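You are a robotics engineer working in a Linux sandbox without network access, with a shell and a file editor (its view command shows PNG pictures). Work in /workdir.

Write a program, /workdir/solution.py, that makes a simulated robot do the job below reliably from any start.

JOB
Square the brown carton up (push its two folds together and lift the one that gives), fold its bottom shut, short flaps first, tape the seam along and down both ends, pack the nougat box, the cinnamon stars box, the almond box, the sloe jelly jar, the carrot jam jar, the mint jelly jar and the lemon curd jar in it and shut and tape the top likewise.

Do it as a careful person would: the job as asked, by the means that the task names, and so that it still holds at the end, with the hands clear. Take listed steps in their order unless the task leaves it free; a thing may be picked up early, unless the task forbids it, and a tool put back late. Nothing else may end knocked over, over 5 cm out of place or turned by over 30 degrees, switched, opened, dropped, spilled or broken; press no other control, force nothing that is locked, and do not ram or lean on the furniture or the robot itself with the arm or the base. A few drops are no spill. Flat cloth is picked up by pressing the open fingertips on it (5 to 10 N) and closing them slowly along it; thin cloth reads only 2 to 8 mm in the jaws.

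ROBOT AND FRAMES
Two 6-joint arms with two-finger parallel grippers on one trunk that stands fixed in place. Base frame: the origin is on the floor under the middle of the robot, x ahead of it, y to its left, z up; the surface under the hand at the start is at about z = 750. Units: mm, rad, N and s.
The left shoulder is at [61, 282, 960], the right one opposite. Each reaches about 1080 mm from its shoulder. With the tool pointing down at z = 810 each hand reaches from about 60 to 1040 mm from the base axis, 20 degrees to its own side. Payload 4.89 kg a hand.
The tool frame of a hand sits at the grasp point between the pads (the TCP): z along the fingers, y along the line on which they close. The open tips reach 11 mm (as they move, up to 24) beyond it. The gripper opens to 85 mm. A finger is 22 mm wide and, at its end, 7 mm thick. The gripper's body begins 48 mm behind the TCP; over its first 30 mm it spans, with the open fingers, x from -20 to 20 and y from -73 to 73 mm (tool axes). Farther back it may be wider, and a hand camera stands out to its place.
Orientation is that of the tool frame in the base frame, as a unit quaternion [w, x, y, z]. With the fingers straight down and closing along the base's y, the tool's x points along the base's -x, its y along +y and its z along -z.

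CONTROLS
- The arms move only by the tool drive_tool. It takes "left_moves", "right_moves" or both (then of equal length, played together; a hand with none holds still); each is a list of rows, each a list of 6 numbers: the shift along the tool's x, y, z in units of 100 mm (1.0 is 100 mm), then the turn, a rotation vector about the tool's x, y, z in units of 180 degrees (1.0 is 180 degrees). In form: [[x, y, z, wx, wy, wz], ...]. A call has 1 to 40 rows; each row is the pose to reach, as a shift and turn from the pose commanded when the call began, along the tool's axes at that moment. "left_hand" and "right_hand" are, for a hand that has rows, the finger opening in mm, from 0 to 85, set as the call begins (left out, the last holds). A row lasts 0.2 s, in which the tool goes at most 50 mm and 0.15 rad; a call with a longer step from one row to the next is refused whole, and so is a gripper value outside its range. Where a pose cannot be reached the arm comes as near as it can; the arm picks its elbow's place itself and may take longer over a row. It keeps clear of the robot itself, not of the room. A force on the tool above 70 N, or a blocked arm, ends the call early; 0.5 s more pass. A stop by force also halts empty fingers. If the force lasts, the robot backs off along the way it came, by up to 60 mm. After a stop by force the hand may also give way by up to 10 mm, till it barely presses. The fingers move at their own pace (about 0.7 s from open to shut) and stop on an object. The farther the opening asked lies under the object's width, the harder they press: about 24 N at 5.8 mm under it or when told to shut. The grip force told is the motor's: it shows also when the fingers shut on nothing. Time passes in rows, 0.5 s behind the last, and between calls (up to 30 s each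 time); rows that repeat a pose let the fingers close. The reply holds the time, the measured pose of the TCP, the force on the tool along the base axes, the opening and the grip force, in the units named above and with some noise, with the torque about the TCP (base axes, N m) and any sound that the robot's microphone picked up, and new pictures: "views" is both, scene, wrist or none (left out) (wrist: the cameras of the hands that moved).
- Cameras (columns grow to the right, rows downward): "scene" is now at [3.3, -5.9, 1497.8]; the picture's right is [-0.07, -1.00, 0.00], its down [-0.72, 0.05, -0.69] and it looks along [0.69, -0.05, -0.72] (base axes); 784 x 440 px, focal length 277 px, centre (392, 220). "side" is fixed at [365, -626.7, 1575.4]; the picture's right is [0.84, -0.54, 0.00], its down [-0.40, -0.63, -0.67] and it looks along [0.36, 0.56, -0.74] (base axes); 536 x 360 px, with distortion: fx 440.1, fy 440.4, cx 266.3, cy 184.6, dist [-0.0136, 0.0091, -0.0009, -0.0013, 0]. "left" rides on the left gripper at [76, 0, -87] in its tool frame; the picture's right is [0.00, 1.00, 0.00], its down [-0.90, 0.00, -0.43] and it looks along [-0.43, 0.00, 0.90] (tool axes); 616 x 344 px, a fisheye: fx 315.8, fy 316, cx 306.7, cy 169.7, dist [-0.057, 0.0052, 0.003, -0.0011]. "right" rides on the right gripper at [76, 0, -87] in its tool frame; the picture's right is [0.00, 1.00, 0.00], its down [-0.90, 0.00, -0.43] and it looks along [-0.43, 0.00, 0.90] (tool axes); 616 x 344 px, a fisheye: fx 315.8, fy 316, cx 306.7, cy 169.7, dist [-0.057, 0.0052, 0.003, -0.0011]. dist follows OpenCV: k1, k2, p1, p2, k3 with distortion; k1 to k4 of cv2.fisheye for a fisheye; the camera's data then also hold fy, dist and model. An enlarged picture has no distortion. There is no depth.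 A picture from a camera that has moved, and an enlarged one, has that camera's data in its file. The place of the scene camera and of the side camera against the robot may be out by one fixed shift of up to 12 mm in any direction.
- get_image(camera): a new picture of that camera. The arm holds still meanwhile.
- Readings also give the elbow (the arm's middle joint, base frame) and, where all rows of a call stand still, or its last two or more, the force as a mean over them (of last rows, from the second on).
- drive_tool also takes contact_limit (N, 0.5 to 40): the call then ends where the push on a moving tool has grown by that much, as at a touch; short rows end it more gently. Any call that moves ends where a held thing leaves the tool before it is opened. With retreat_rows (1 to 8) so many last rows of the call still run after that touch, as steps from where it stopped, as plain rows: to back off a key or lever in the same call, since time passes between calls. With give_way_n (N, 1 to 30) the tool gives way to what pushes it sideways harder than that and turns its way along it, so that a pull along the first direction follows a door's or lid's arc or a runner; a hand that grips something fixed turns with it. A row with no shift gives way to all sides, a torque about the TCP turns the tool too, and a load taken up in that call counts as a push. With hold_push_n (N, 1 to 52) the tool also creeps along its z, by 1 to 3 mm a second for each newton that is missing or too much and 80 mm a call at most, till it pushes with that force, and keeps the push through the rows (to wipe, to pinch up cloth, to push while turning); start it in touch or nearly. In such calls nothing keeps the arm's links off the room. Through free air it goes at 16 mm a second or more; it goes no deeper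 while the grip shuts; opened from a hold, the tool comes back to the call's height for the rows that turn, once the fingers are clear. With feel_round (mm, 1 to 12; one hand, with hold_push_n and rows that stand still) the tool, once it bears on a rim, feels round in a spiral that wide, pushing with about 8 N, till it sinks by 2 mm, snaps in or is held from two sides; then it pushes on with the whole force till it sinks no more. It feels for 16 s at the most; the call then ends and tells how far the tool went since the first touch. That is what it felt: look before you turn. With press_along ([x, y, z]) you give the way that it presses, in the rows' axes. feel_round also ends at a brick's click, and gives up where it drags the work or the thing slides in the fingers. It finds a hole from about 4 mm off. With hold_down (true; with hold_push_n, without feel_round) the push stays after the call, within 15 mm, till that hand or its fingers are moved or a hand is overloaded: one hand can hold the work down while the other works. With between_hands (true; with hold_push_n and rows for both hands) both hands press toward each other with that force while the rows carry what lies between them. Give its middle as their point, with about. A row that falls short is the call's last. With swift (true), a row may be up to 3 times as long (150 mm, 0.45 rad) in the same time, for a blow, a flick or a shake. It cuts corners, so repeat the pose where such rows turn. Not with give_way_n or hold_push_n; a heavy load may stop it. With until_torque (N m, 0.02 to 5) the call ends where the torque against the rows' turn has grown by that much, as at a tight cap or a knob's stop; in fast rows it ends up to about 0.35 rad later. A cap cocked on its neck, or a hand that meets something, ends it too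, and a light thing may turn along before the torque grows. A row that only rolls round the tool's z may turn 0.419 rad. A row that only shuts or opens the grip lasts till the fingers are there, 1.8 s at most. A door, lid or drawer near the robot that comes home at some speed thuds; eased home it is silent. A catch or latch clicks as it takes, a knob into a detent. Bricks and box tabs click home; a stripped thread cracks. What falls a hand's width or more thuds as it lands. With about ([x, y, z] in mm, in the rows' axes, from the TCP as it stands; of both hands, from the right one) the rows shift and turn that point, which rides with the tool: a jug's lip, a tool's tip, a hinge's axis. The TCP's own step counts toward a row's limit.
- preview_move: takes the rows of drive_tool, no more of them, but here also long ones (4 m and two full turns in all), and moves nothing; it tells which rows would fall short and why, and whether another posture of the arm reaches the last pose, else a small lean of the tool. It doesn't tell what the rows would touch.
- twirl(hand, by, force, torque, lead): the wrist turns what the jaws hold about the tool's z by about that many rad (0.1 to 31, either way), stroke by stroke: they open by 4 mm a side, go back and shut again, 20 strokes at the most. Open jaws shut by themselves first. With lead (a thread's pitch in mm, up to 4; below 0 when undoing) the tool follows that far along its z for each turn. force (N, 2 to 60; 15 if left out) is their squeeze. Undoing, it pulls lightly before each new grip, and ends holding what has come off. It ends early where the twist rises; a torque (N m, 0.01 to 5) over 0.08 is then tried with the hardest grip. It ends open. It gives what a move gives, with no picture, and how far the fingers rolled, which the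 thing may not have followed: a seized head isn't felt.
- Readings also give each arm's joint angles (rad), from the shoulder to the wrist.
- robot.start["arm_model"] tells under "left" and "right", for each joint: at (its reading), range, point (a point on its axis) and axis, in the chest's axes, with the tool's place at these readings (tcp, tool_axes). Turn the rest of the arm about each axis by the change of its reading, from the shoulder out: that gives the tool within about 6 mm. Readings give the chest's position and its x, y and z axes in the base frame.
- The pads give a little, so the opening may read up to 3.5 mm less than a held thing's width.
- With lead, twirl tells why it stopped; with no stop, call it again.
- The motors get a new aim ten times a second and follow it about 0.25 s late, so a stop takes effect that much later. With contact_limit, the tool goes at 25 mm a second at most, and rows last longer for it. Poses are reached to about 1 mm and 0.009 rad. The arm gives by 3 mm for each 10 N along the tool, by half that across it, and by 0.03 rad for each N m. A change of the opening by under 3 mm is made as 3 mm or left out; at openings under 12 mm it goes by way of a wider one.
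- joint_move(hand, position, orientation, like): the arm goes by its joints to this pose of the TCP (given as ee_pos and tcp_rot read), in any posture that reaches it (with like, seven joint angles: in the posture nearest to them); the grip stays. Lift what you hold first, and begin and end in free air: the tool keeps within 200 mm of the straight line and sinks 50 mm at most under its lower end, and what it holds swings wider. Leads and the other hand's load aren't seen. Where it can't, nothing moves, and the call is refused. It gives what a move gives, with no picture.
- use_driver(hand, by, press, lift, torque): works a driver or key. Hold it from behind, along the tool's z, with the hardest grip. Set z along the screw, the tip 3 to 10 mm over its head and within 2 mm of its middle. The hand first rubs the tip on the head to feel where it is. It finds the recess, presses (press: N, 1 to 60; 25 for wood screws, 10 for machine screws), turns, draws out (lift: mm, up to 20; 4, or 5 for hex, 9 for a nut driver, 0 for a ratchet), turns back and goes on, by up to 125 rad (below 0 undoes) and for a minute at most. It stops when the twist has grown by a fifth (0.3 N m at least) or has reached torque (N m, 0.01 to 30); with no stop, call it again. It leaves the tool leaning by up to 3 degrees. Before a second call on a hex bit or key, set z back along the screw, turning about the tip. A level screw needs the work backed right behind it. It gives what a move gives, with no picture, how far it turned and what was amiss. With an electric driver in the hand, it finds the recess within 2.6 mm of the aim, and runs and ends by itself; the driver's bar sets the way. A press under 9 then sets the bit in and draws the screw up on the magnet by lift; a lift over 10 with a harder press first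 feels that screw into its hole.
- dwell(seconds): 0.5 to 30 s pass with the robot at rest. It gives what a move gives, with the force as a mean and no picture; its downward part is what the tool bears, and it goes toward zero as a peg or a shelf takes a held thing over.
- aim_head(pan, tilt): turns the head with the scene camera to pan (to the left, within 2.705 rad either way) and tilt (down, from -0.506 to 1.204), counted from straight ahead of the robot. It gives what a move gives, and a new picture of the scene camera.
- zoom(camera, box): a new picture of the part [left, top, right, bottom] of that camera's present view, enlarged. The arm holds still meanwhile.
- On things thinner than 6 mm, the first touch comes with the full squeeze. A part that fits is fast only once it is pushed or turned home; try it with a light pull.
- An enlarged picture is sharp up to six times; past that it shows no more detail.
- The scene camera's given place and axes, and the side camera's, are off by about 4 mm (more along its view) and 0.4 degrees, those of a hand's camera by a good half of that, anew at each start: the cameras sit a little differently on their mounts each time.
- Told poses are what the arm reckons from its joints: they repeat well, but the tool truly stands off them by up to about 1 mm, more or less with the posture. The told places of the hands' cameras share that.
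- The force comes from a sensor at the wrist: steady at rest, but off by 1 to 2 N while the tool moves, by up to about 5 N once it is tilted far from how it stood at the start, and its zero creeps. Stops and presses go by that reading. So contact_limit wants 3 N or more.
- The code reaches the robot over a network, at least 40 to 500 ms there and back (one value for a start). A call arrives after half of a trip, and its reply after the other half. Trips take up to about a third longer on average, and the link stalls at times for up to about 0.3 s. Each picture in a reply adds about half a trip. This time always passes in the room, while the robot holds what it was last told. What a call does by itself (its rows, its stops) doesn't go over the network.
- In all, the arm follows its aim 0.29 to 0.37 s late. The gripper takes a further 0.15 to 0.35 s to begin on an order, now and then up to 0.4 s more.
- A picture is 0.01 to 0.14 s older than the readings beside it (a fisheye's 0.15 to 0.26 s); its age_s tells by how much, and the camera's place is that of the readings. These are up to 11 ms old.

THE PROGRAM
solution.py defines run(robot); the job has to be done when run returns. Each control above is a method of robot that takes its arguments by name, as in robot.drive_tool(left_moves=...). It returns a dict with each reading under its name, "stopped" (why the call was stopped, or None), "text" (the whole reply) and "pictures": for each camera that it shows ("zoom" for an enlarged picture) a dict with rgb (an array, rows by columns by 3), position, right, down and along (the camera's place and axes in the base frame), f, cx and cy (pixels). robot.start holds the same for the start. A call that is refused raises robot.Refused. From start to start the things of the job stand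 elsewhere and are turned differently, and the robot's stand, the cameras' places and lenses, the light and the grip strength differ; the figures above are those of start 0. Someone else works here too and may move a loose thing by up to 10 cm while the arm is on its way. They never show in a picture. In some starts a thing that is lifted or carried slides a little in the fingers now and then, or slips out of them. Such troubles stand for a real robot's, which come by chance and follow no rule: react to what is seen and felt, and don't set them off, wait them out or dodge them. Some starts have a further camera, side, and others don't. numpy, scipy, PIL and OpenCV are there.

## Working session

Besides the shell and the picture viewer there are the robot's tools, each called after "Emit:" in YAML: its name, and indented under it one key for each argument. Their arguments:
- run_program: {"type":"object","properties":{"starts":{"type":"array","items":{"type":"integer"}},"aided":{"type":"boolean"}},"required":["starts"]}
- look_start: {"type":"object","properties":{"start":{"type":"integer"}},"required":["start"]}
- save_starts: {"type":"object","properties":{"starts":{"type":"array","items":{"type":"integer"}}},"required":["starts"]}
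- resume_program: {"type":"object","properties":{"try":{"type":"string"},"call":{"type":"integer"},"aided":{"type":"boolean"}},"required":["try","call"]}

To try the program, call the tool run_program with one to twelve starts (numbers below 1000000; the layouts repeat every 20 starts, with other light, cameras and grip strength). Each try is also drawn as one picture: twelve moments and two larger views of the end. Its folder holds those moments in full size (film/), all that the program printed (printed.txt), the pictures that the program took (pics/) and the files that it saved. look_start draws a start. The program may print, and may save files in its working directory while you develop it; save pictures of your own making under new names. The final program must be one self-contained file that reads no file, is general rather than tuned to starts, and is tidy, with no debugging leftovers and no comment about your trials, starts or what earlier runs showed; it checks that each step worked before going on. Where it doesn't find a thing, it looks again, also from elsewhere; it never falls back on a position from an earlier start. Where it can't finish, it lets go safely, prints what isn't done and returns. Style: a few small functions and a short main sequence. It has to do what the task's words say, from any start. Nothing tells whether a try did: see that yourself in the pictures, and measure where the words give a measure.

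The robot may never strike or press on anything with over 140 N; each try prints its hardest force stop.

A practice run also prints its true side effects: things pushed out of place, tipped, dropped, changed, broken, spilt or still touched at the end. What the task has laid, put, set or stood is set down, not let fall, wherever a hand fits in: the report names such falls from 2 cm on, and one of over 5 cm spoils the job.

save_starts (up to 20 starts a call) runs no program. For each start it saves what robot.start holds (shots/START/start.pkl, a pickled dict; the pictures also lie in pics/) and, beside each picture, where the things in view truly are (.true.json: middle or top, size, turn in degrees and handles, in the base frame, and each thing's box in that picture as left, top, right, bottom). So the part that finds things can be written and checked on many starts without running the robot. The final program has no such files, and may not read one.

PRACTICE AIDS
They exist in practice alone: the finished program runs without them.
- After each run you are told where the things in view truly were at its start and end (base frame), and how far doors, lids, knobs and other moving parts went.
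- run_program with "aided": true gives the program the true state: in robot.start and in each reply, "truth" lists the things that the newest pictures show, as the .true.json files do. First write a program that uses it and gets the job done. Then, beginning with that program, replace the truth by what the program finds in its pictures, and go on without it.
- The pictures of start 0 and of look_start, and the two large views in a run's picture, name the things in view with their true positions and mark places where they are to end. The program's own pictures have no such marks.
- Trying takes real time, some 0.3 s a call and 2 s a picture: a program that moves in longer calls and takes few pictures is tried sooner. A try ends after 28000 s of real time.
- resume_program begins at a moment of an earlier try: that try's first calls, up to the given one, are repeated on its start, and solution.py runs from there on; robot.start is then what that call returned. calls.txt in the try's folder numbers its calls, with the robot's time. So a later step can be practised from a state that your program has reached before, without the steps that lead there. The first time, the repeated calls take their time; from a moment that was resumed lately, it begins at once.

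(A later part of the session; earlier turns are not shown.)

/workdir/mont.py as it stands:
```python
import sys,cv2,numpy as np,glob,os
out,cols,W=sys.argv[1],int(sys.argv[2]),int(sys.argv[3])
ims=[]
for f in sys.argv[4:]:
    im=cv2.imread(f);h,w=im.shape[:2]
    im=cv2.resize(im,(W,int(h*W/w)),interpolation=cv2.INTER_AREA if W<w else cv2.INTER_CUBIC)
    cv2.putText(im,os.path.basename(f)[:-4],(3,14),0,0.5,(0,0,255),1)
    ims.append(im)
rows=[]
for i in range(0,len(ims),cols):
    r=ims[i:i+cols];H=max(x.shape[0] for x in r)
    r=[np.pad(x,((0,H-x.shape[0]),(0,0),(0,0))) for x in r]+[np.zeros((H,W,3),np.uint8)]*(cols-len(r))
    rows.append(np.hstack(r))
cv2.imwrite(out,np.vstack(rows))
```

Emit:
resume_program:
  try: "016_start4"
  call: 29
  aided: true

```text
start 4: the program ran to its end; ended at 145 s after 44 calls; force stops 0; side effects: pc gun is still touched; picture: runs/017_start4/film.png
truly, at the start (base frame, mm): nougat box middle [575.0, -384.0, 792.0], turned 121.0 degrees; brown carton inside top [563.0, 87.0, 838.0], turned -90.0 degrees; cinnamon stars box middle [703.0, -401.0, 792.0], turned -118.0 degrees; almond box middle [769.0, -380.0, 792.0], turned -90.0 degrees; sloe jelly jar middle [752.0, 327.0, 794.0], turned -151.0 degrees; carrot jam jar middle [567.0, 358.0, 794.0], turned 178.0 degrees; mint jelly jar middle [667.0, 311.0, 794.0], turned -127.0 degrees; lemon curd jar middle [763.0, 242.0, 794.0], turned -109.0 degrees; red tape gun middle [608.0, -254.0, 791.0], turned 3.0 degrees; brown carton back wall middle [605.0, -58.0, 773.0], turned to 178.0 degrees (shut 90.0, open 0.0); brown carton back top flap middle [690.0, -58.0, 773.0], turned to 0.0 degrees (shut 90.0, open 0.0); brown carton back bottom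 flap middle [520.0, -58.0, 773.0], turned to 0.0 degrees (shut 90.0, open 0.0); parcel work board middle [615.0, -30.0, 756.0], turned -90.0 degrees; carton leaflet middle [905.0, -30.0, 883.0], turned -90.0 degrees; brown carton left bottom flap middle [524.0, 120.0, 770.0], turned to 0.0 degrees (shut 90.0, open 0.0); brown carton left wall middle [605.0, 120.0, 770.0], turned to 2.0 degrees (shut 90.0, open 0.0)
truly, at the end (base frame, mm): brown carton middle [500.0, 38.0, 883.0], turned -127.0 degrees; nougat box middle [575.0, -384.0, 792.0], turned 121.0 degrees; brown carton inside top [560.0, -6.0, 926.0], turned -127.0 degrees; cinnamon stars box middle [703.0, -401.0, 792.0], turned -118.0 degrees; almond box middle [769.0, -380.0, 792.0], turned -90.0 degrees; sloe jelly jar middle [752.0, 327.0, 794.0], turned -151.0 degrees; carrot jam jar middle [567.0, 358.0, 794.0], turned 178.0 degrees; mint jelly jar middle [667.0, 311.0, 794.0], turned -127.0 degrees; lemon curd jar middle [763.0, 242.0, 794.0], turned -109.0 degrees; red tape gun middle [454.0, -274.0, 1131.0], turned 28.0 degrees; brown carton left bottom flap middle [602.0, 50.0, 930.0], turned to 86.6 degrees (shut 90.0, open 0.0); brown carton front bottom flap middle [524.0, 21.0, 955.0], turned to 51.4 degrees (shut 90.0, open 0.0); brown carton left wall middle [624.0, 80.0, 883.0], turned to 90.4 degrees (shut 90.0, open 0.0); brown carton back bottom flap middle [601.0, -35.0, 959.0], turned to 41.7 degrees (shut 90.0, open 0.0); brown carton left top flap middle [624.0, 80.0, 802.0], turned to 0.0 degrees (shut 90.0, open 0.0); brown carton right bottom flap middle [519.0, -62.0, 929.0], turned to 87.4 degrees (shut 90.0, open 0.0)
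truly, parts that move: brown carton back wall turns from 90 (shut) to 0 (open) degrees: 178 at the start, 86.8 to 178 on the way, 87.8 at the end; brown carton back top flap turns from 90 (shut) to 0 (open) degrees: 0 at the start, -0.7 to 1.3 on the way, 0.5 at the end; brown carton back bottom flap turns from 90 (shut) to 0 (open) degrees: 0 at the start, -1 to 90.5 on the way, 41.7 at the end; brown carton left bottom flap turns from 90 (shut) to 0 (open) degrees: 0 at the start, -1.8 to 98.4 on the way, 86.6 at the end; brown carton left wall turns from 90 (shut) to 0 (open) degrees: 2 at the start, 2 to 93.2 on the way, 90.4 at the end; brown carton left top flap turns from 90 (shut) to 0 (open) degrees: 0 at the start, 0 to 0 on the way, 0 at the end; brown carton front bottom flap turns from 90 (shut) to 0 (open) degrees: -0 at the start, -1.4 to 90.4 on the way, 51.4 at the end; brown carton front top flap turns from 90 (shut) to 0 (open) degrees: 0 at the start, -5.7 to 1.2 on the way, -4.8 at the end
.1, 958.3] F[4.3, 0.7, 7.6] w0.0 g23.5 | R [355.1, -145.0, 1033.2] F[-10.7, -3.4, 15.8] w31.2 g32.3 |
      carton[514, 76, 883] y-142 t90 carton inside[560, 18, 926] y-142 t fbf=90[537, 47, 931] lbf=90[618, 62, 928] red tape gun[421, -94, 1029] y34.0 t77 h[[345.0, -151.0, 1037.0]] lw=92[646, 86, 883] Kbf=30[599, -22, 964] rbf=90[506, -22, 928] Kw=88[610, -37, 883]
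tilt t=134.7 w=997 L [557.6, 89.8, 958.4] F[4.5, -0.3, 6.3] w0.0 g23.1 | R [425.4, -92.2, 1102.6] F[-16.6, -9.7, 32.8] w37.6 g31.5 |
     T [1.23, -1.76, -0.03] [ 0.01 -0.17  0.    2.02  1.63  0.67  0.59] ["right joints allow a turn about the tool's z of: [2.269, -3.665]"]
away t=137.0 w=1017 L [557.1, 90.2, 958.3] F[0.6, 0.7, 7.9] w0.0 g22.6 | R [384.8, -122.0, 1091.8] F[2.3, 3.8, 3.8] w36.0 g32.7 |
     T [1.09, -1.26, 0.25] [-0.09 -0.31  0.    2.14  1.51  0.66  0.4 ] ["right joints allow a turn about the tool's z of: [2.618, -3.491]"]
away t=137.0 w=1022 L [557.1, 90.2, 958.3] F[0.6, 0.7, 7.9] w0.0 g22.6 | R [384.8, -122.0, 1091.8] F[2.3, 3.8, 3.8] w36.0 g32.7 |
      carton[536, 77, 883] y-136 t90 carton inside[588, 24, 925] y-136 t fbf=90[562, 50, 931] lbf=90[641, 73, 928] red tape gun[448, -80, 1062] y27.0 t70 h[[374.0, -126.0, 1099.0]] rbf=90[539, -23, 928] Kbf=34[629, -12, 962] lw=92[666, 100, 883] ftf=-5[534, 79, 798]
off t=142.0 w=1054 L [557.8, 240.0, 1056.1] F[1.5, 0.5, 0.1] w0.0 g24.7 | R [400.4, -309.6, 1178.3] F[-1.2, 0.0, -4.6] w22.0 g32.0 |
     T [-0.15, 0.22, -0.16] [-0.63 -0.28  0.    1.82  0.74  0.87 -0.34] ["left joints allow a turn about the tool's z of: [1.92, -4.014]", "right joints allow a turn about the tool's z of: [3.316, -2.618]"]
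off t=142.0 w=1058 L [557.8, 240.0, 1056.1] F[1.5, 0.5, 0.1] w0.0 g24.7 | R [400.4, -309.6, 1178.3] F[-1.2, 0.0, -4.6] w22.0 g32.0 |
      carton[500, 38, 883] y-127 t90 carton inside[560, -6, 926] y-127 t red tape gun[454, -274, 1130] y28.0 t85 h[[390.0, -311.0, 1189.0]] lbf=87[602, 50, 930] fbf=51[524, 21, 955] lw=90[624, 80, 883] Kbf=42[601, -35, 959] ltf=0[624, 80, 802] rbf=87[519, -62, 929]
["brown carton", "nougat box", "brown carton inside", "cinnamon stars box", "almond box", "sloe jelly jar", "carrot jam jar", "mint jelly jar", "lemon curd jar", "brown carton back bottom flap", "brown carton front bottom flap", "brown carton left bottom flap", "brown carton right bottom flap", "brown carton back wall", "brown carton left wall", "brown carton right wall", "red tape gun", "brown carton front top flap", "brown carton left top flap"]
```

```bash
cd /workdir; cat runs/017_start4/printed.txt; ls runs/017_start4/pics
```

```text
state t=70.1 w=499 L [541.3, 76.6, 932.7] F[0.4, 0.5, 3.7] w85.2 g0.8 | R [596.6, 14.3, 957.6] F[-3.7, -2.4, 6.2] w0.0 g22.9 |
      carton[522, 111, 883] y-154 t90 carton inside[554, 44, 926] y-154 t Kbf=90[577, 13, 932] fbf=-1[521, 112, 969] lbf=98[621, 75, 922] rbf=98[493, 16, 923] Kw=88[593, -20, 883] lw=92[653, 92, 883] rw=92[461, -1, 883]
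where [557.5  45.5 883. ] 26.0 92.5
pressing t=72.5 w=512 L [541.4, 76.6, 932.8] F[1.2, 0.8, 3.1] w85.2 g0.8 | R [596.7, 14.2, 957.0] F[-5.7, -2.7, 15.6] w0.0 g23.4 |
long 2 t=83.2 w=583 L [498.9, 17.8, 958.2] F[-1.0, 6.4, 12.7] w30.4 g2.6 | R [598.5, 12.5, 957.0] F[1.0, -6.2, 14.0] w0.0 g23.0 |
      carton[514, 77, 883] y-142 t90 carton inside[560, 18, 926] y-142 t Kbf=90[588, -8, 931] rbf=90[506, -22, 928] fbf=90[537, 47, 931] lbf=90[618, 62, 928] Kw=88[611, -37, 883] rw=92[478, -46, 883] lw=92[647, 86, 883]
gun t=98.4 w=688 L [499.0, 16.3, 958.6] F[0.0, 1.6, 12.7] w29.6 g1.0 | R [531.3, -315.7, 972.3] F[-0.1, 1.3, -4.8] w22.0 g32.7 |
gun t=98.4 w=688 L [499.0, 16.3, 958.6] F[0.0, 1.6, 12.7] w29.6 g1.0 | R [531.3, -315.7, 972.3] F[-0.1, 1.3, -4.8] w22.0 g32.7 |
     T [-0.21, 0.4, -0.12] [-0.13 -0.06  0.    2.54  3.26  1.44 -0.13] ["right joints allow a turn about the tool's z of: [3.142, -2.793]"]
state t=98.4 w=693 L [499.0, 16.3, 958.6] F[0.0, 1.6, 12.7] w29.6 g1.0 | R [531.3, -315.7, 972.3] F[-0.1, 1.3, -4.8] w22.0 g32.7 |
      carton[515, 75, 883] y-142 t90 carton inside[561, 16, 926] y-142 t rbf=90[507, -24, 928] fbf=90[538, 46, 932] Kbf=53[593, -15, 954] rw=92[479, -48, 883] red tape gun[610, -294, 969] y3.0 t1 h[[517.0, -316.0, 971.0]] lbf=90[619, 60, 928] Kw=88[611, -38, 883]
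where [563.   18.5 883. ] 38.0 92.4
ready t=106.1 w=756 L [498.9, 16.1, 958.6] F[-0.6, 1.1, 13.2] w29.6 g0.3 | R [696.5, 117.6, 1116.7] F[-0.9, -0.7, -4.0] w22.0 g32.6 |
     T [-0.05, -0.06, -0.12] [0.34 1.08 0.   0.09 0.87 0.83 1.12] ['right hand out of reach, approached as far as the arm can: row 1 (row 1: the arm would meet the other arm; short by 15.0 mm and 0.017 rad)', "right joints allow a turn about the tool's z of: [1.92, -4.189]"]
ready t=106.1 w=761 L [498.9, 16.1, 958.6] F[-0.6, 1.1, 13.2] w29.6 g0.3 | R [696.5, 117.6, 1116.7] F[-0.9, -0.7, -4.0] w22.0 g32.6 |
      carton[515, 75, 883] y-142 t90 carton inside[561, 16, 926] y-142 t rbf=90[507, -24, 928] fbf=90[538, 46, 932] Kbf=53[593, -15, 954] rw=92[479, -48, 883] red tape gun[709, 132, 1037] y79.0 t91 h[[695.0, 119.0, 1130.0]] lbf=90[619, 60, 928] Kw=88[611, -38, 883]
wall t=108.9 w=778 L [499.0, 16.1, 958.6] F[0.0, 1.2, 12.6] w29.6 g0.2 | R [681.0, 106.0, 1116.6] F[1.0, 0.5, -4.1] w22.0 g32.7 |
     T [0.19, -0.22, -0.04] [0.33 0.9  0.   0.44 1.05 0.83 1.11] ["right joints allow a turn about the tool's z of: [1.92, -4.189]"]
edge t=111.5 w=799 L [499.2, 16.2, 958.6] F[-0.3, 1.5, 12.8] w29.6 g0.4 | R [678.5, 104.5, 1163.0] F[-0.5, -0.6, -4.5] w22.0 g33.3 |
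     T [-0.01, -0.02, -0.1] [0.33 1.04 0.   0.02 0.77 0.83 1.11] ['right hand out of reach, approached as far as the arm can: row 7 (row 7: joint 3 at its end (1 is at the shoulder); short by 7.0 mm and 0.0 rad)', "right joints allow a turn about the tool's z of: [1.92, -4.189]"]
top t=114.1 w=820 L [499.1, 16.2, 958.5] F[0.0, 1.2, 12.1] w29.6 g0.3 | R [587.2, 33.9, 1167.3] F[0.8, 0.3, 6.9] w22.0 g32.5 |
     T [0.26, -0.33, -0.07] [0.25 0.39 0.   1.19 1.4  0.76 0.99] ["right joints allow a turn about the tool's z of: [1.92, -4.014]"]
top t=114.1 w=825 L [499.1, 16.2, 958.5] F[0.0, 1.2, 12.1] w29.6 g0.3 | R [587.2, 33.9, 1167.3] F[0.8, 0.3, 6.9] w22.0 g32.5 |
      carton[515, 74, 883] y-142 t90 carton inside[561, 16, 926] y-142 t rbf=90[507, -24, 928] fbf=90[537, 45, 931] rw=92[479, -48, 883] Kbf=44[595, -18, 958] red tape gun[614, 59, 1094] y43.0 t91 h[[584.0, 33.0, 1181.0]] lbf=90[619, 60, 928] Kw=88[611, -38, 883]
let go t=117.7 w=853 L [468.4, 66.5, 1002.3] F[0.5, 0.4, -0.2] w29.2 g0.1 | R [586.9, 34.5, 1167.5] F[-0.7, 1.0, 7.3] w22.0 g33.0 |
      carton[513, 77, 883] y-142 t90 carton inside[559, 18, 926] y-142 t fbf=90[536, 48, 931] red tape gun[613, 60, 1094] y45.0 t92 h[[584.0, 33.0, 1181.0]] rbf=90[505, -22, 928] Kbf=43[594, -16, 958] rw=92[477, -46, 883] lbf=90[617, 62, 928] ftf=-0[513, 77, 798]
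held t=123.5 w=898 L [557.3, 90.0, 958.3] F[1.4, 0.4, 8.0] w0.0 g23.0 | R [586.9, 34.1, 1167.5] F[-0.4, 0.8, 7.2] w22.0 g32.6 |
      carton[513, 76, 883] y-142 t90 carton inside[559, 18, 926] y-142 t fbf=90[536, 47, 931] lbf=90[617, 62, 928] red tape gun[613, 59, 1094] y45.0 t92 h[[584.0, 33.0, 1181.0]] Kbf=43[594, -17, 959] lw=92[645, 86, 883] rbf=90[505, -22, 928] Kw=88[610, -37, 883]
near edge t=127.5 w=933 L [557.1, 90.1, 958.3] F[1.0, 1.3, 8.3] w0.0 g22.5 | R [369.4, -135.0, 1085.5] F[-0.1, 0.8, 5.0] w22.0 g32.8 |
     T [0.94, -1.07, -0.15] [-0.26 -0.46  0.    2.35  1.4   0.42 -0.12] ["right joints allow a turn about the tool's z of: [3.142, -2.967]"]
tail t=131.7 w=971 L [557.7, 90.1, 958.3] F[4.3, 0.7, 7.6] w0.0 g23.5 | R [355.1, -145.0, 1033.2] F[-10.7, -3.4, 15.8] w31.2 g32.3 |
     T [1.87, -1.84, 0.51] [-0.32 -0.43  0.    2.46  1.38  0.43 -0.32] ["right joints allow a turn about the tool's z of: [3.142, -2.793]"]
tail t=131.7 w=976 L [557.7, 90.1, 958.3] F[4.3, 0.7, 7.6] w0.0 g23.5 | R [355.1, -145.0, 1033.2] F[-10.7, -3.4, 15.8] w31.2 g32.3 |
      carton[514, 76, 883] y-142 t90 carton inside[560, 18, 926] y-142 t fbf=90[537, 47, 931] lbf=90[618, 62, 928] red tape gun[421, -94, 1029] y34.0 t77 h[[345.0, -151.0, 1037.0]] lw=92[646, 86, 883] Kbf=30[599, -22, 964] rbf=90[506, -22, 928] Kw=88[610, -37, 883]
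tilt t=134.7 w=997 L [557.6, 89.8, 958.4] F[4.5, -0.3, 6.3] w0.0 g23.1 | R [425.4, -92.2, 1102.6] F[-16.6, -9.7, 32.8] w37.6 g31.5 |
     T [1.23, -1.76, -0.03] [ 0.01 -0.17  0.    2.02  1.63  0.67  0.59] ["right joints allow a turn about the tool's z of: [2.269, -3.665]"]
away t=137.0 w=1017 L [557.1, 90.2, 958.3] F[0.6, 0.7, 7.9] w0.0 g22.6 | R [384.8, -122.0, 1091.8] F[2.3, 3.8, 3.8] w36.0 g32.7 |
     T [1.09, -1.26, 0.25] [-0.09 -0.31  0.    2.14  1.51  0.66  0.4 ] ["right joints allow a turn about the tool's z of: [2.618, -3.491]"]
away t=137.0 w=1022 L [557.1, 90.2, 958.3] F[0.6, 0.7, 7.9] w0.0 g22.6 | R [384.8, -122.0, 1091.8] F[2.3, 3.8, 3.8] w36.0 g32.7 |
      carton[536, 77, 883] y-136 t90 carton inside[588, 24, 925] y-136 t fbf=90[562, 50, 931] lbf=90[641, 73, 928] red tape gun[448, -80, 1062] y27.0 t70 h[[374.0, -126.0, 1099.0]] rbf=90[539, -23, 928] Kbf=34[629, -12, 962] lw=92[666, 100, 883] ftf=-5[534, 79, 798]
off t=142.0 w=1054 L [557.8, 240.0, 1056.1] F[1.5, 0.5, 0.1] w0.0 g24.7 | R [400.4, -309.6, 1178.3] F[-1.2, 0.0, -4.6] w22.0 g32.0 |
     T [-0.15, 0.22, -0.16] [-0.63 -0.28  0.    1.82  0.74  0.87 -0.34] ["left joints allow a turn about the tool's z of: [1.92, -4.014]", "right joints allow a turn about the tool's z of: [3.316, -2.618]"]
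off t=142.0 w=1058 L [557.8, 240.0, 1056.1] F[1.5, 0.5, 0.1] w0.0 g24.7 | R [400.4, -309.6, 1178.3] F[-1.2, 0.0, -4.6] w22.0 g32.0 |
      carton[500, 38, 883] y-127 t90 carton inside[560, -6, 926] y-127 t red tape gun[454, -274, 1130] y28.0 t85 h[[390.0, -311.0, 1189.0]] lbf=87[602, 50, 930] fbf=51[524, 21, 955] lw=90[624, 80, 883] Kbf=42[601, -35, 959] ltf=0[624, 80, 802] rbf=87[519, -62, 929]
["brown carton", "nougat box", "brown carton inside", "cinnamon stars box", "almond box", "sloe jelly jar", "carrot jam jar", "mint jelly jar", "lemon curd jar", "brown carton back bottom flap", "brown carton front bottom flap", "brown carton left bottom flap", "brown carton right bottom flap", "brown carton back wall", "brown carton left wall", "brown carton right wall", "red tape gun", "brown carton front top flap", "brown carton left top flap"]
040_scene.json
040_scene.png
041_scene.json
041_scene.png
047_scene.json
047_scene.png
056_scene.json
056_scene.png
061_scene.json
061_scene.png
066_scene.json
066_scene.png
067_side.json
067_side.png
068_zoom.json
068_zoom.png
070_scene.json
070_scene.png
073_scene.json
073_scene.png
075_side.json
075_side.png
076_zoom.json
076_zoom.png
079_scene.json
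079_scene.png
082_scene.json
082_scene.png
083_side.json
083_side.png
084_zoom.json
084_zoom.png
086_scene.json
086_scene.png
087_side.json
087_side.png
088_zoom.json
088_zoom.png
089_scene.json
089_scene.png
090_zoom.json
090_zoom.png
```

View /workdir/runs/017_start4/film.png

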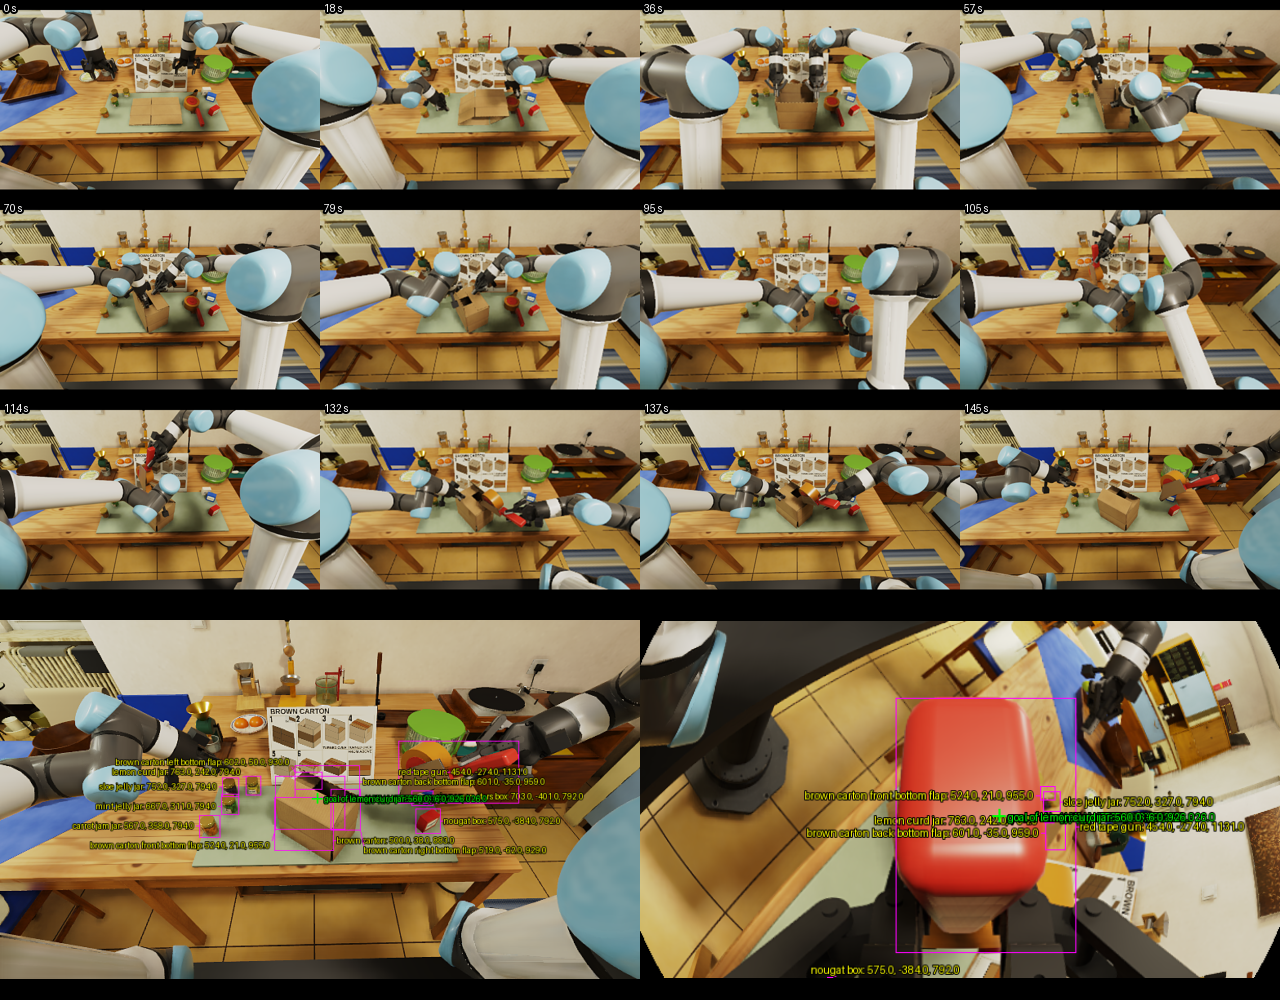

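```bash
cd /workdir; python3 mont.py v/a.png 3 520 runs/017_start4/pics/{068,076,084,088,090}_zoom.png runs/017_start4/pics/083_side.png
```

```text
(no output)
```

View /workdir/v/a.png

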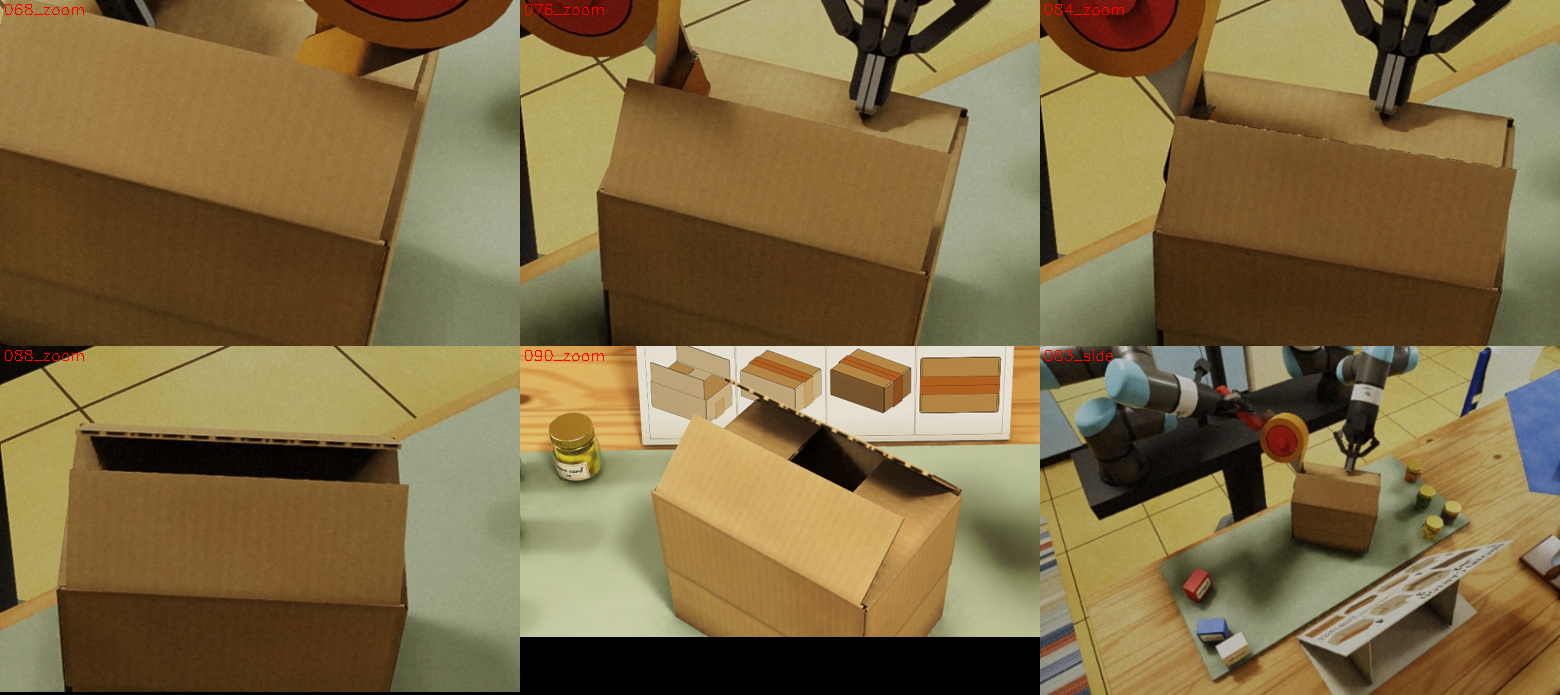

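```bash
cd /workdir; for d in runs/00[2-9]* runs/01[0-5]*; do echo $d $(ls $d/pics | grep zoom.png | tr '\n' ' '); done; ls v
```

```text
runs/002_start0 002_zoom.png 003_zoom.png 004_zoom.png 005_zoom.png 009_zoom.png 010_zoom.png 011_zoom.png 012_zoom.png 016_zoom.png 017_zoom.png
runs/003_start0 003_zoom.png 007_zoom.png 010_zoom.png 015_zoom.png 019_zoom.png 024_zoom.png 027_zoom.png 031_zoom.png 033_zoom.png
runs/004_start0
runs/005_start3 005_zoom.png 008_zoom.png 012_zoom.png 015_zoom.png
runs/006_start3
runs/007_start3
runs/008_start3
runs/009_start0 011_zoom.png 018_zoom.png 022_zoom.png 028_zoom.png 033_zoom.png
runs/009_start2 011_zoom.png 018_zoom.png 022_zoom.png 028_zoom.png 033_zoom.png
runs/009_start3
runs/010_start2 016_zoom.png 020_zoom.png
runs/010_start3
runs/011_start3
runs/012_start3
runs/013_start3
runs/014_start3
runs/015_start3 064_zoom.png 068_zoom.png 074_zoom.png 076_zoom.png 079_zoom.png 081_zoom.png
a.png
all.png
b.png
```

```bash
cd /workdir; python3 mont.py v/a.png 3 520 runs/002_start0/pics/{002,003,004,005,009,010,011,016,017}_zoom.png; python3 mont.py v/b.png 4 400 runs/005_start3/pics/*_zoom.png runs/009_start0/pics/*zoom.png runs/015_start3/pics/{064,074,081}_zoom.png
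```

```text
(no output)
```

View /workdir/v/a.png

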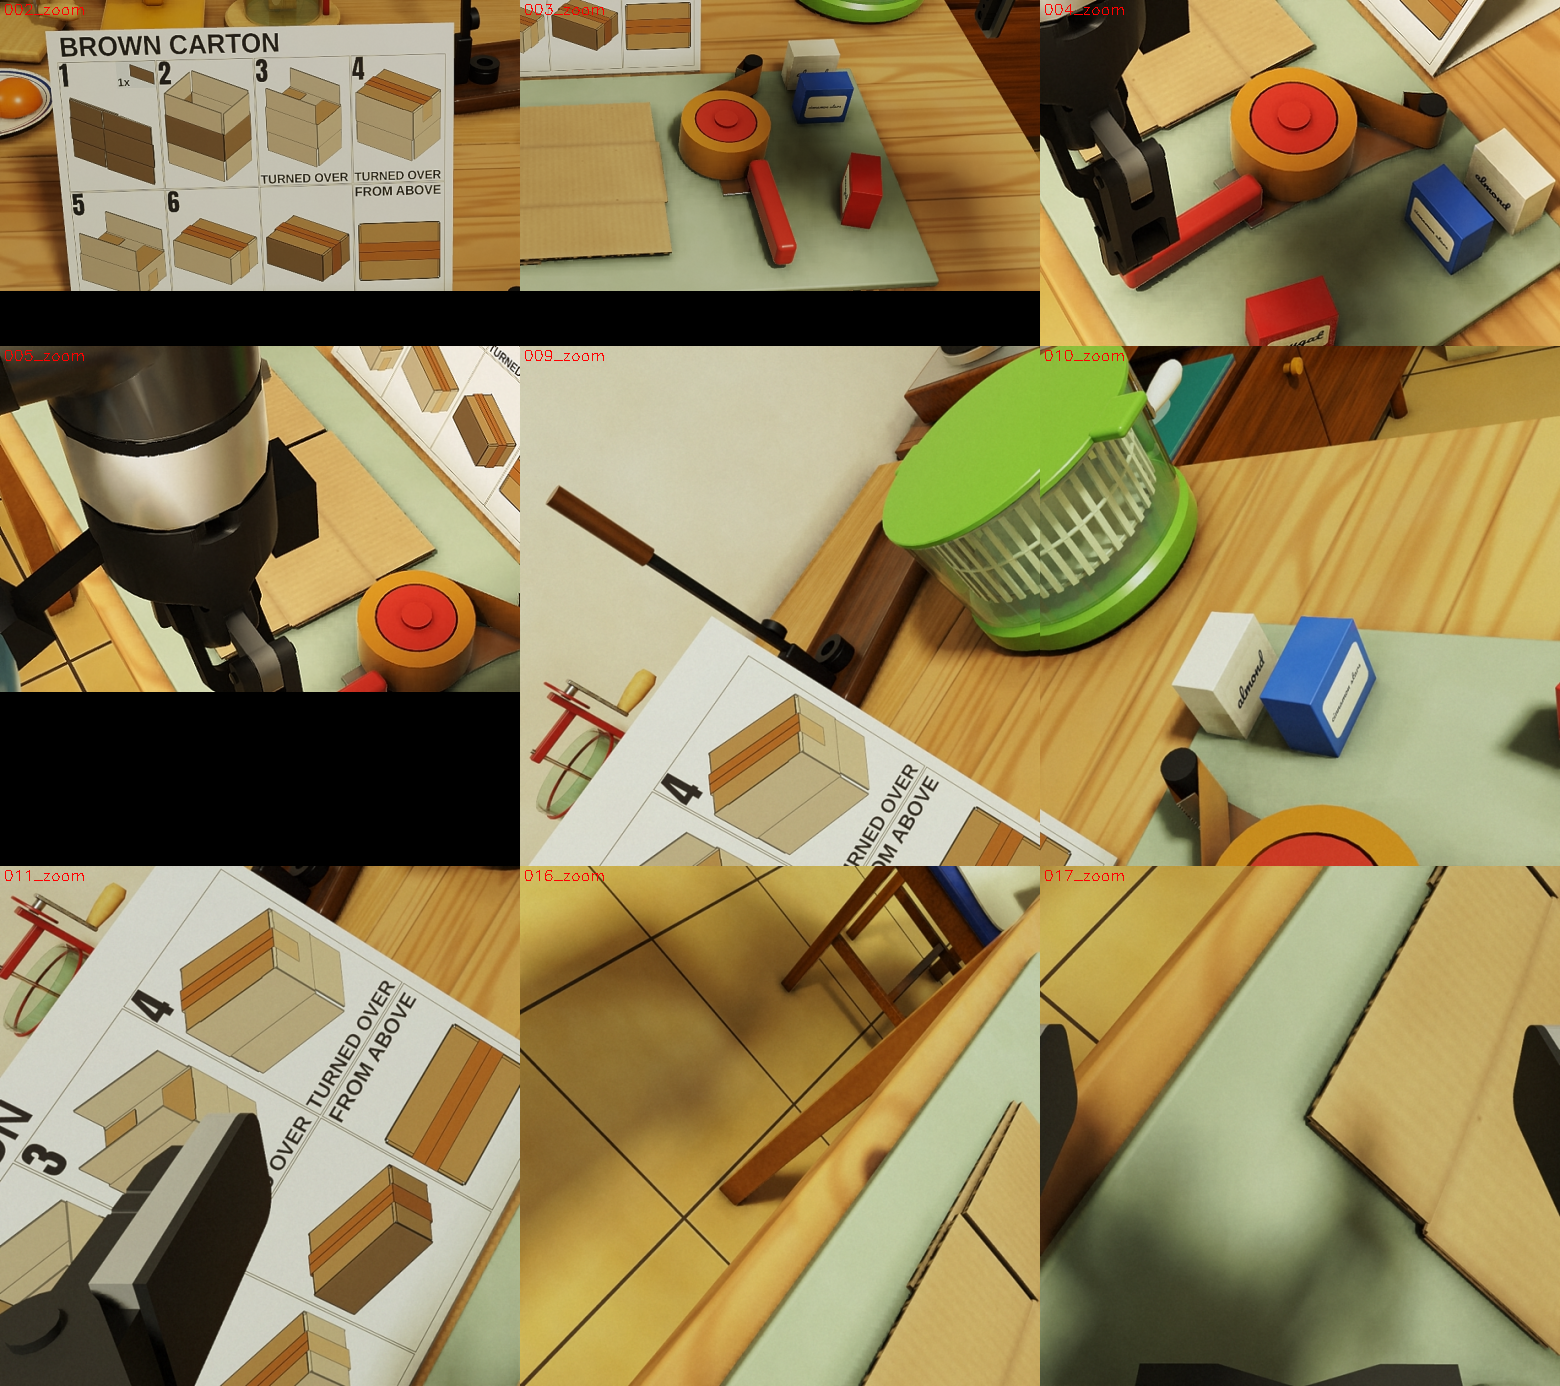

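View /workdir/v/b.png

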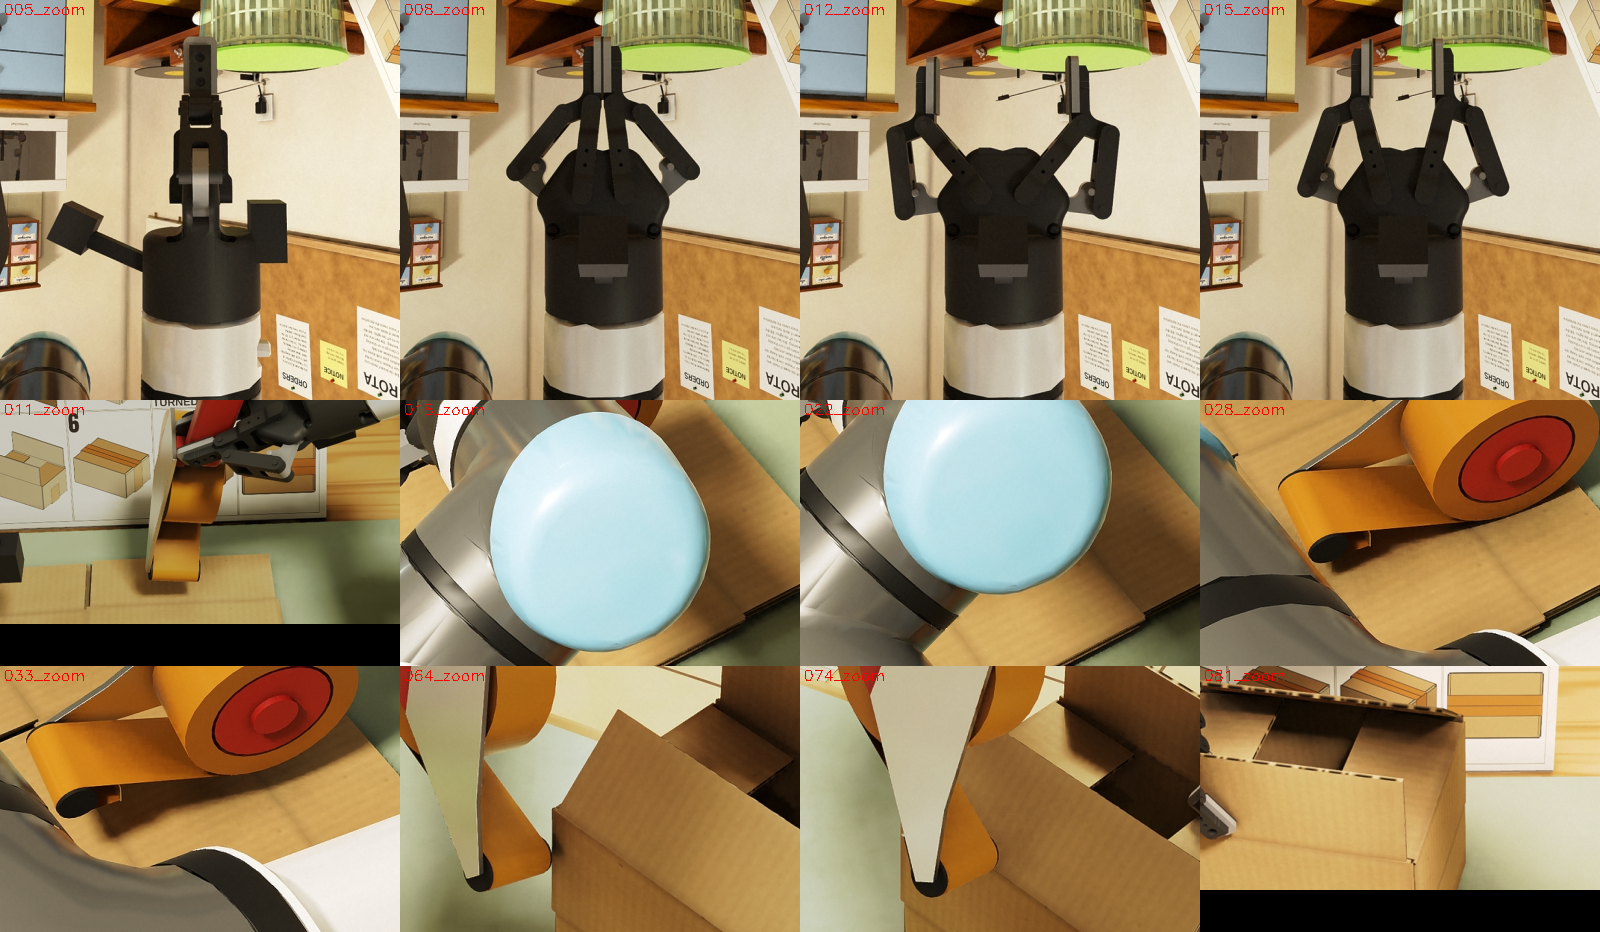

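```bash
cd /workdir; python3 - <<'E'
import cv2,numpy as np
o=[]
for n in('066','070','073','079','082','086'):
    im=cv2.imread(f'runs/017_start4/pics/{n}_scene.png');o.append(cv2.resize(im[110:310,280:500],None,fx=2.4,fy=2.4,interpolation=cv2.INTER_CUBIC))
cv2.imwrite('v/a.png',np.vstack([np.hstack(o[:3]),np.hstack(o[3:])]))
E
ls -l --time-style=full-iso runs/009_start*/printed.txt runs/009_start*/pics/0{00,33}*.json 2>/dev/null| awk '{print $7,$9}'; tail -n 2 runs/009_start*/printed.txt | cut -c1-100; cat runs/017_start4/calls.txt | sed -n 28,60p | tr '\n' ';'
```

```text
00:00:00.000000000 runs/009_start0/pics/000_left.json
00:00:00.000000000 runs/009_start0/pics/000_right.json
00:00:00.000000000 runs/009_start0/pics/000_scene.json
00:00:00.000000000 runs/009_start0/pics/000_side.json
00:00:00.000000000 runs/009_start0/pics/033_zoom.json
11:06:38.645565532 runs/009_start0/printed.txt
00:00:00.000000000 runs/009_start2/pics/000_left.json
00:00:00.000000000 runs/009_start2/pics/000_right.json
00:00:00.000000000 runs/009_start2/pics/000_scene.json
00:00:00.000000000 runs/009_start2/pics/000_side.json
00:00:00.000000000 runs/009_start2/pics/033_zoom.json
11:05:47.881567811 runs/009_start2/printed.txt
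00:00:00.000000000 runs/009_start3/pics/000_left.json
00:00:00.000000000 runs/009_start3/pics/000_right.json
00:00:00.000000000 runs/009_start3/pics/000_scene.json
00:00:00.000000000 runs/009_start3/pics/000_side.json
11:03:53.193572962 runs/009_start3/printed.txt
==> runs/009_start0/printed.txt <==
      carton inside[614, 137, 838] y-90 t lw=2[656, 170, 770] lbf=0[575, 170, 770] red tape gun[723,
     torque [0.45, -0.01, 0.12] []

==> runs/009_start2/printed.txt <==
      carton inside[514, 187, 838] y-90 t lw=2[556, 220, 770] lbf=0[475, 220, 770] ltf=0[637, 219, 7
     torque [0.36, -0.23, -0.1] []

==> runs/009_start3/printed.txt <==
Refused: row 1 steps farther than a row can; nothing moved
28 69.7 s drive_tool;29 70.1 s get_image;30 70.8 s get_image;31 72.5 s drive_tool;32 75.1 s drive_tool;33 78.7 s drive_tool;34 83.2 s drive_tool;35 83.6 s get_image;36 85.5 s drive_tool;37 89.4 s drive_tool;38 91.1 s drive_tool;39 93.0 s drive_tool;40 95.3 s drive_tool;41 98.4 s drive_tool;42 98.8 s get_image;43 102.8 s drive_tool;44 104.8 s drive_tool;45 106.1 s drive_tool;46 106.5 s get_image;47 108.9 s drive_tool;48 111.5 s drive_tool;49 114.1 s drive_tool;50 114.5 s get_image;51 115.1 s get_image;52 115.8 s zoom;53 117.7 s drive_tool;54 118.1 s get_image;55 121.4 s drive_tool;56 123.5 s drive_tool;57 124.0 s get_image;58 127.5 s drive_tool;59 127.9 s get_image;60 128.6 s zoom;
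```

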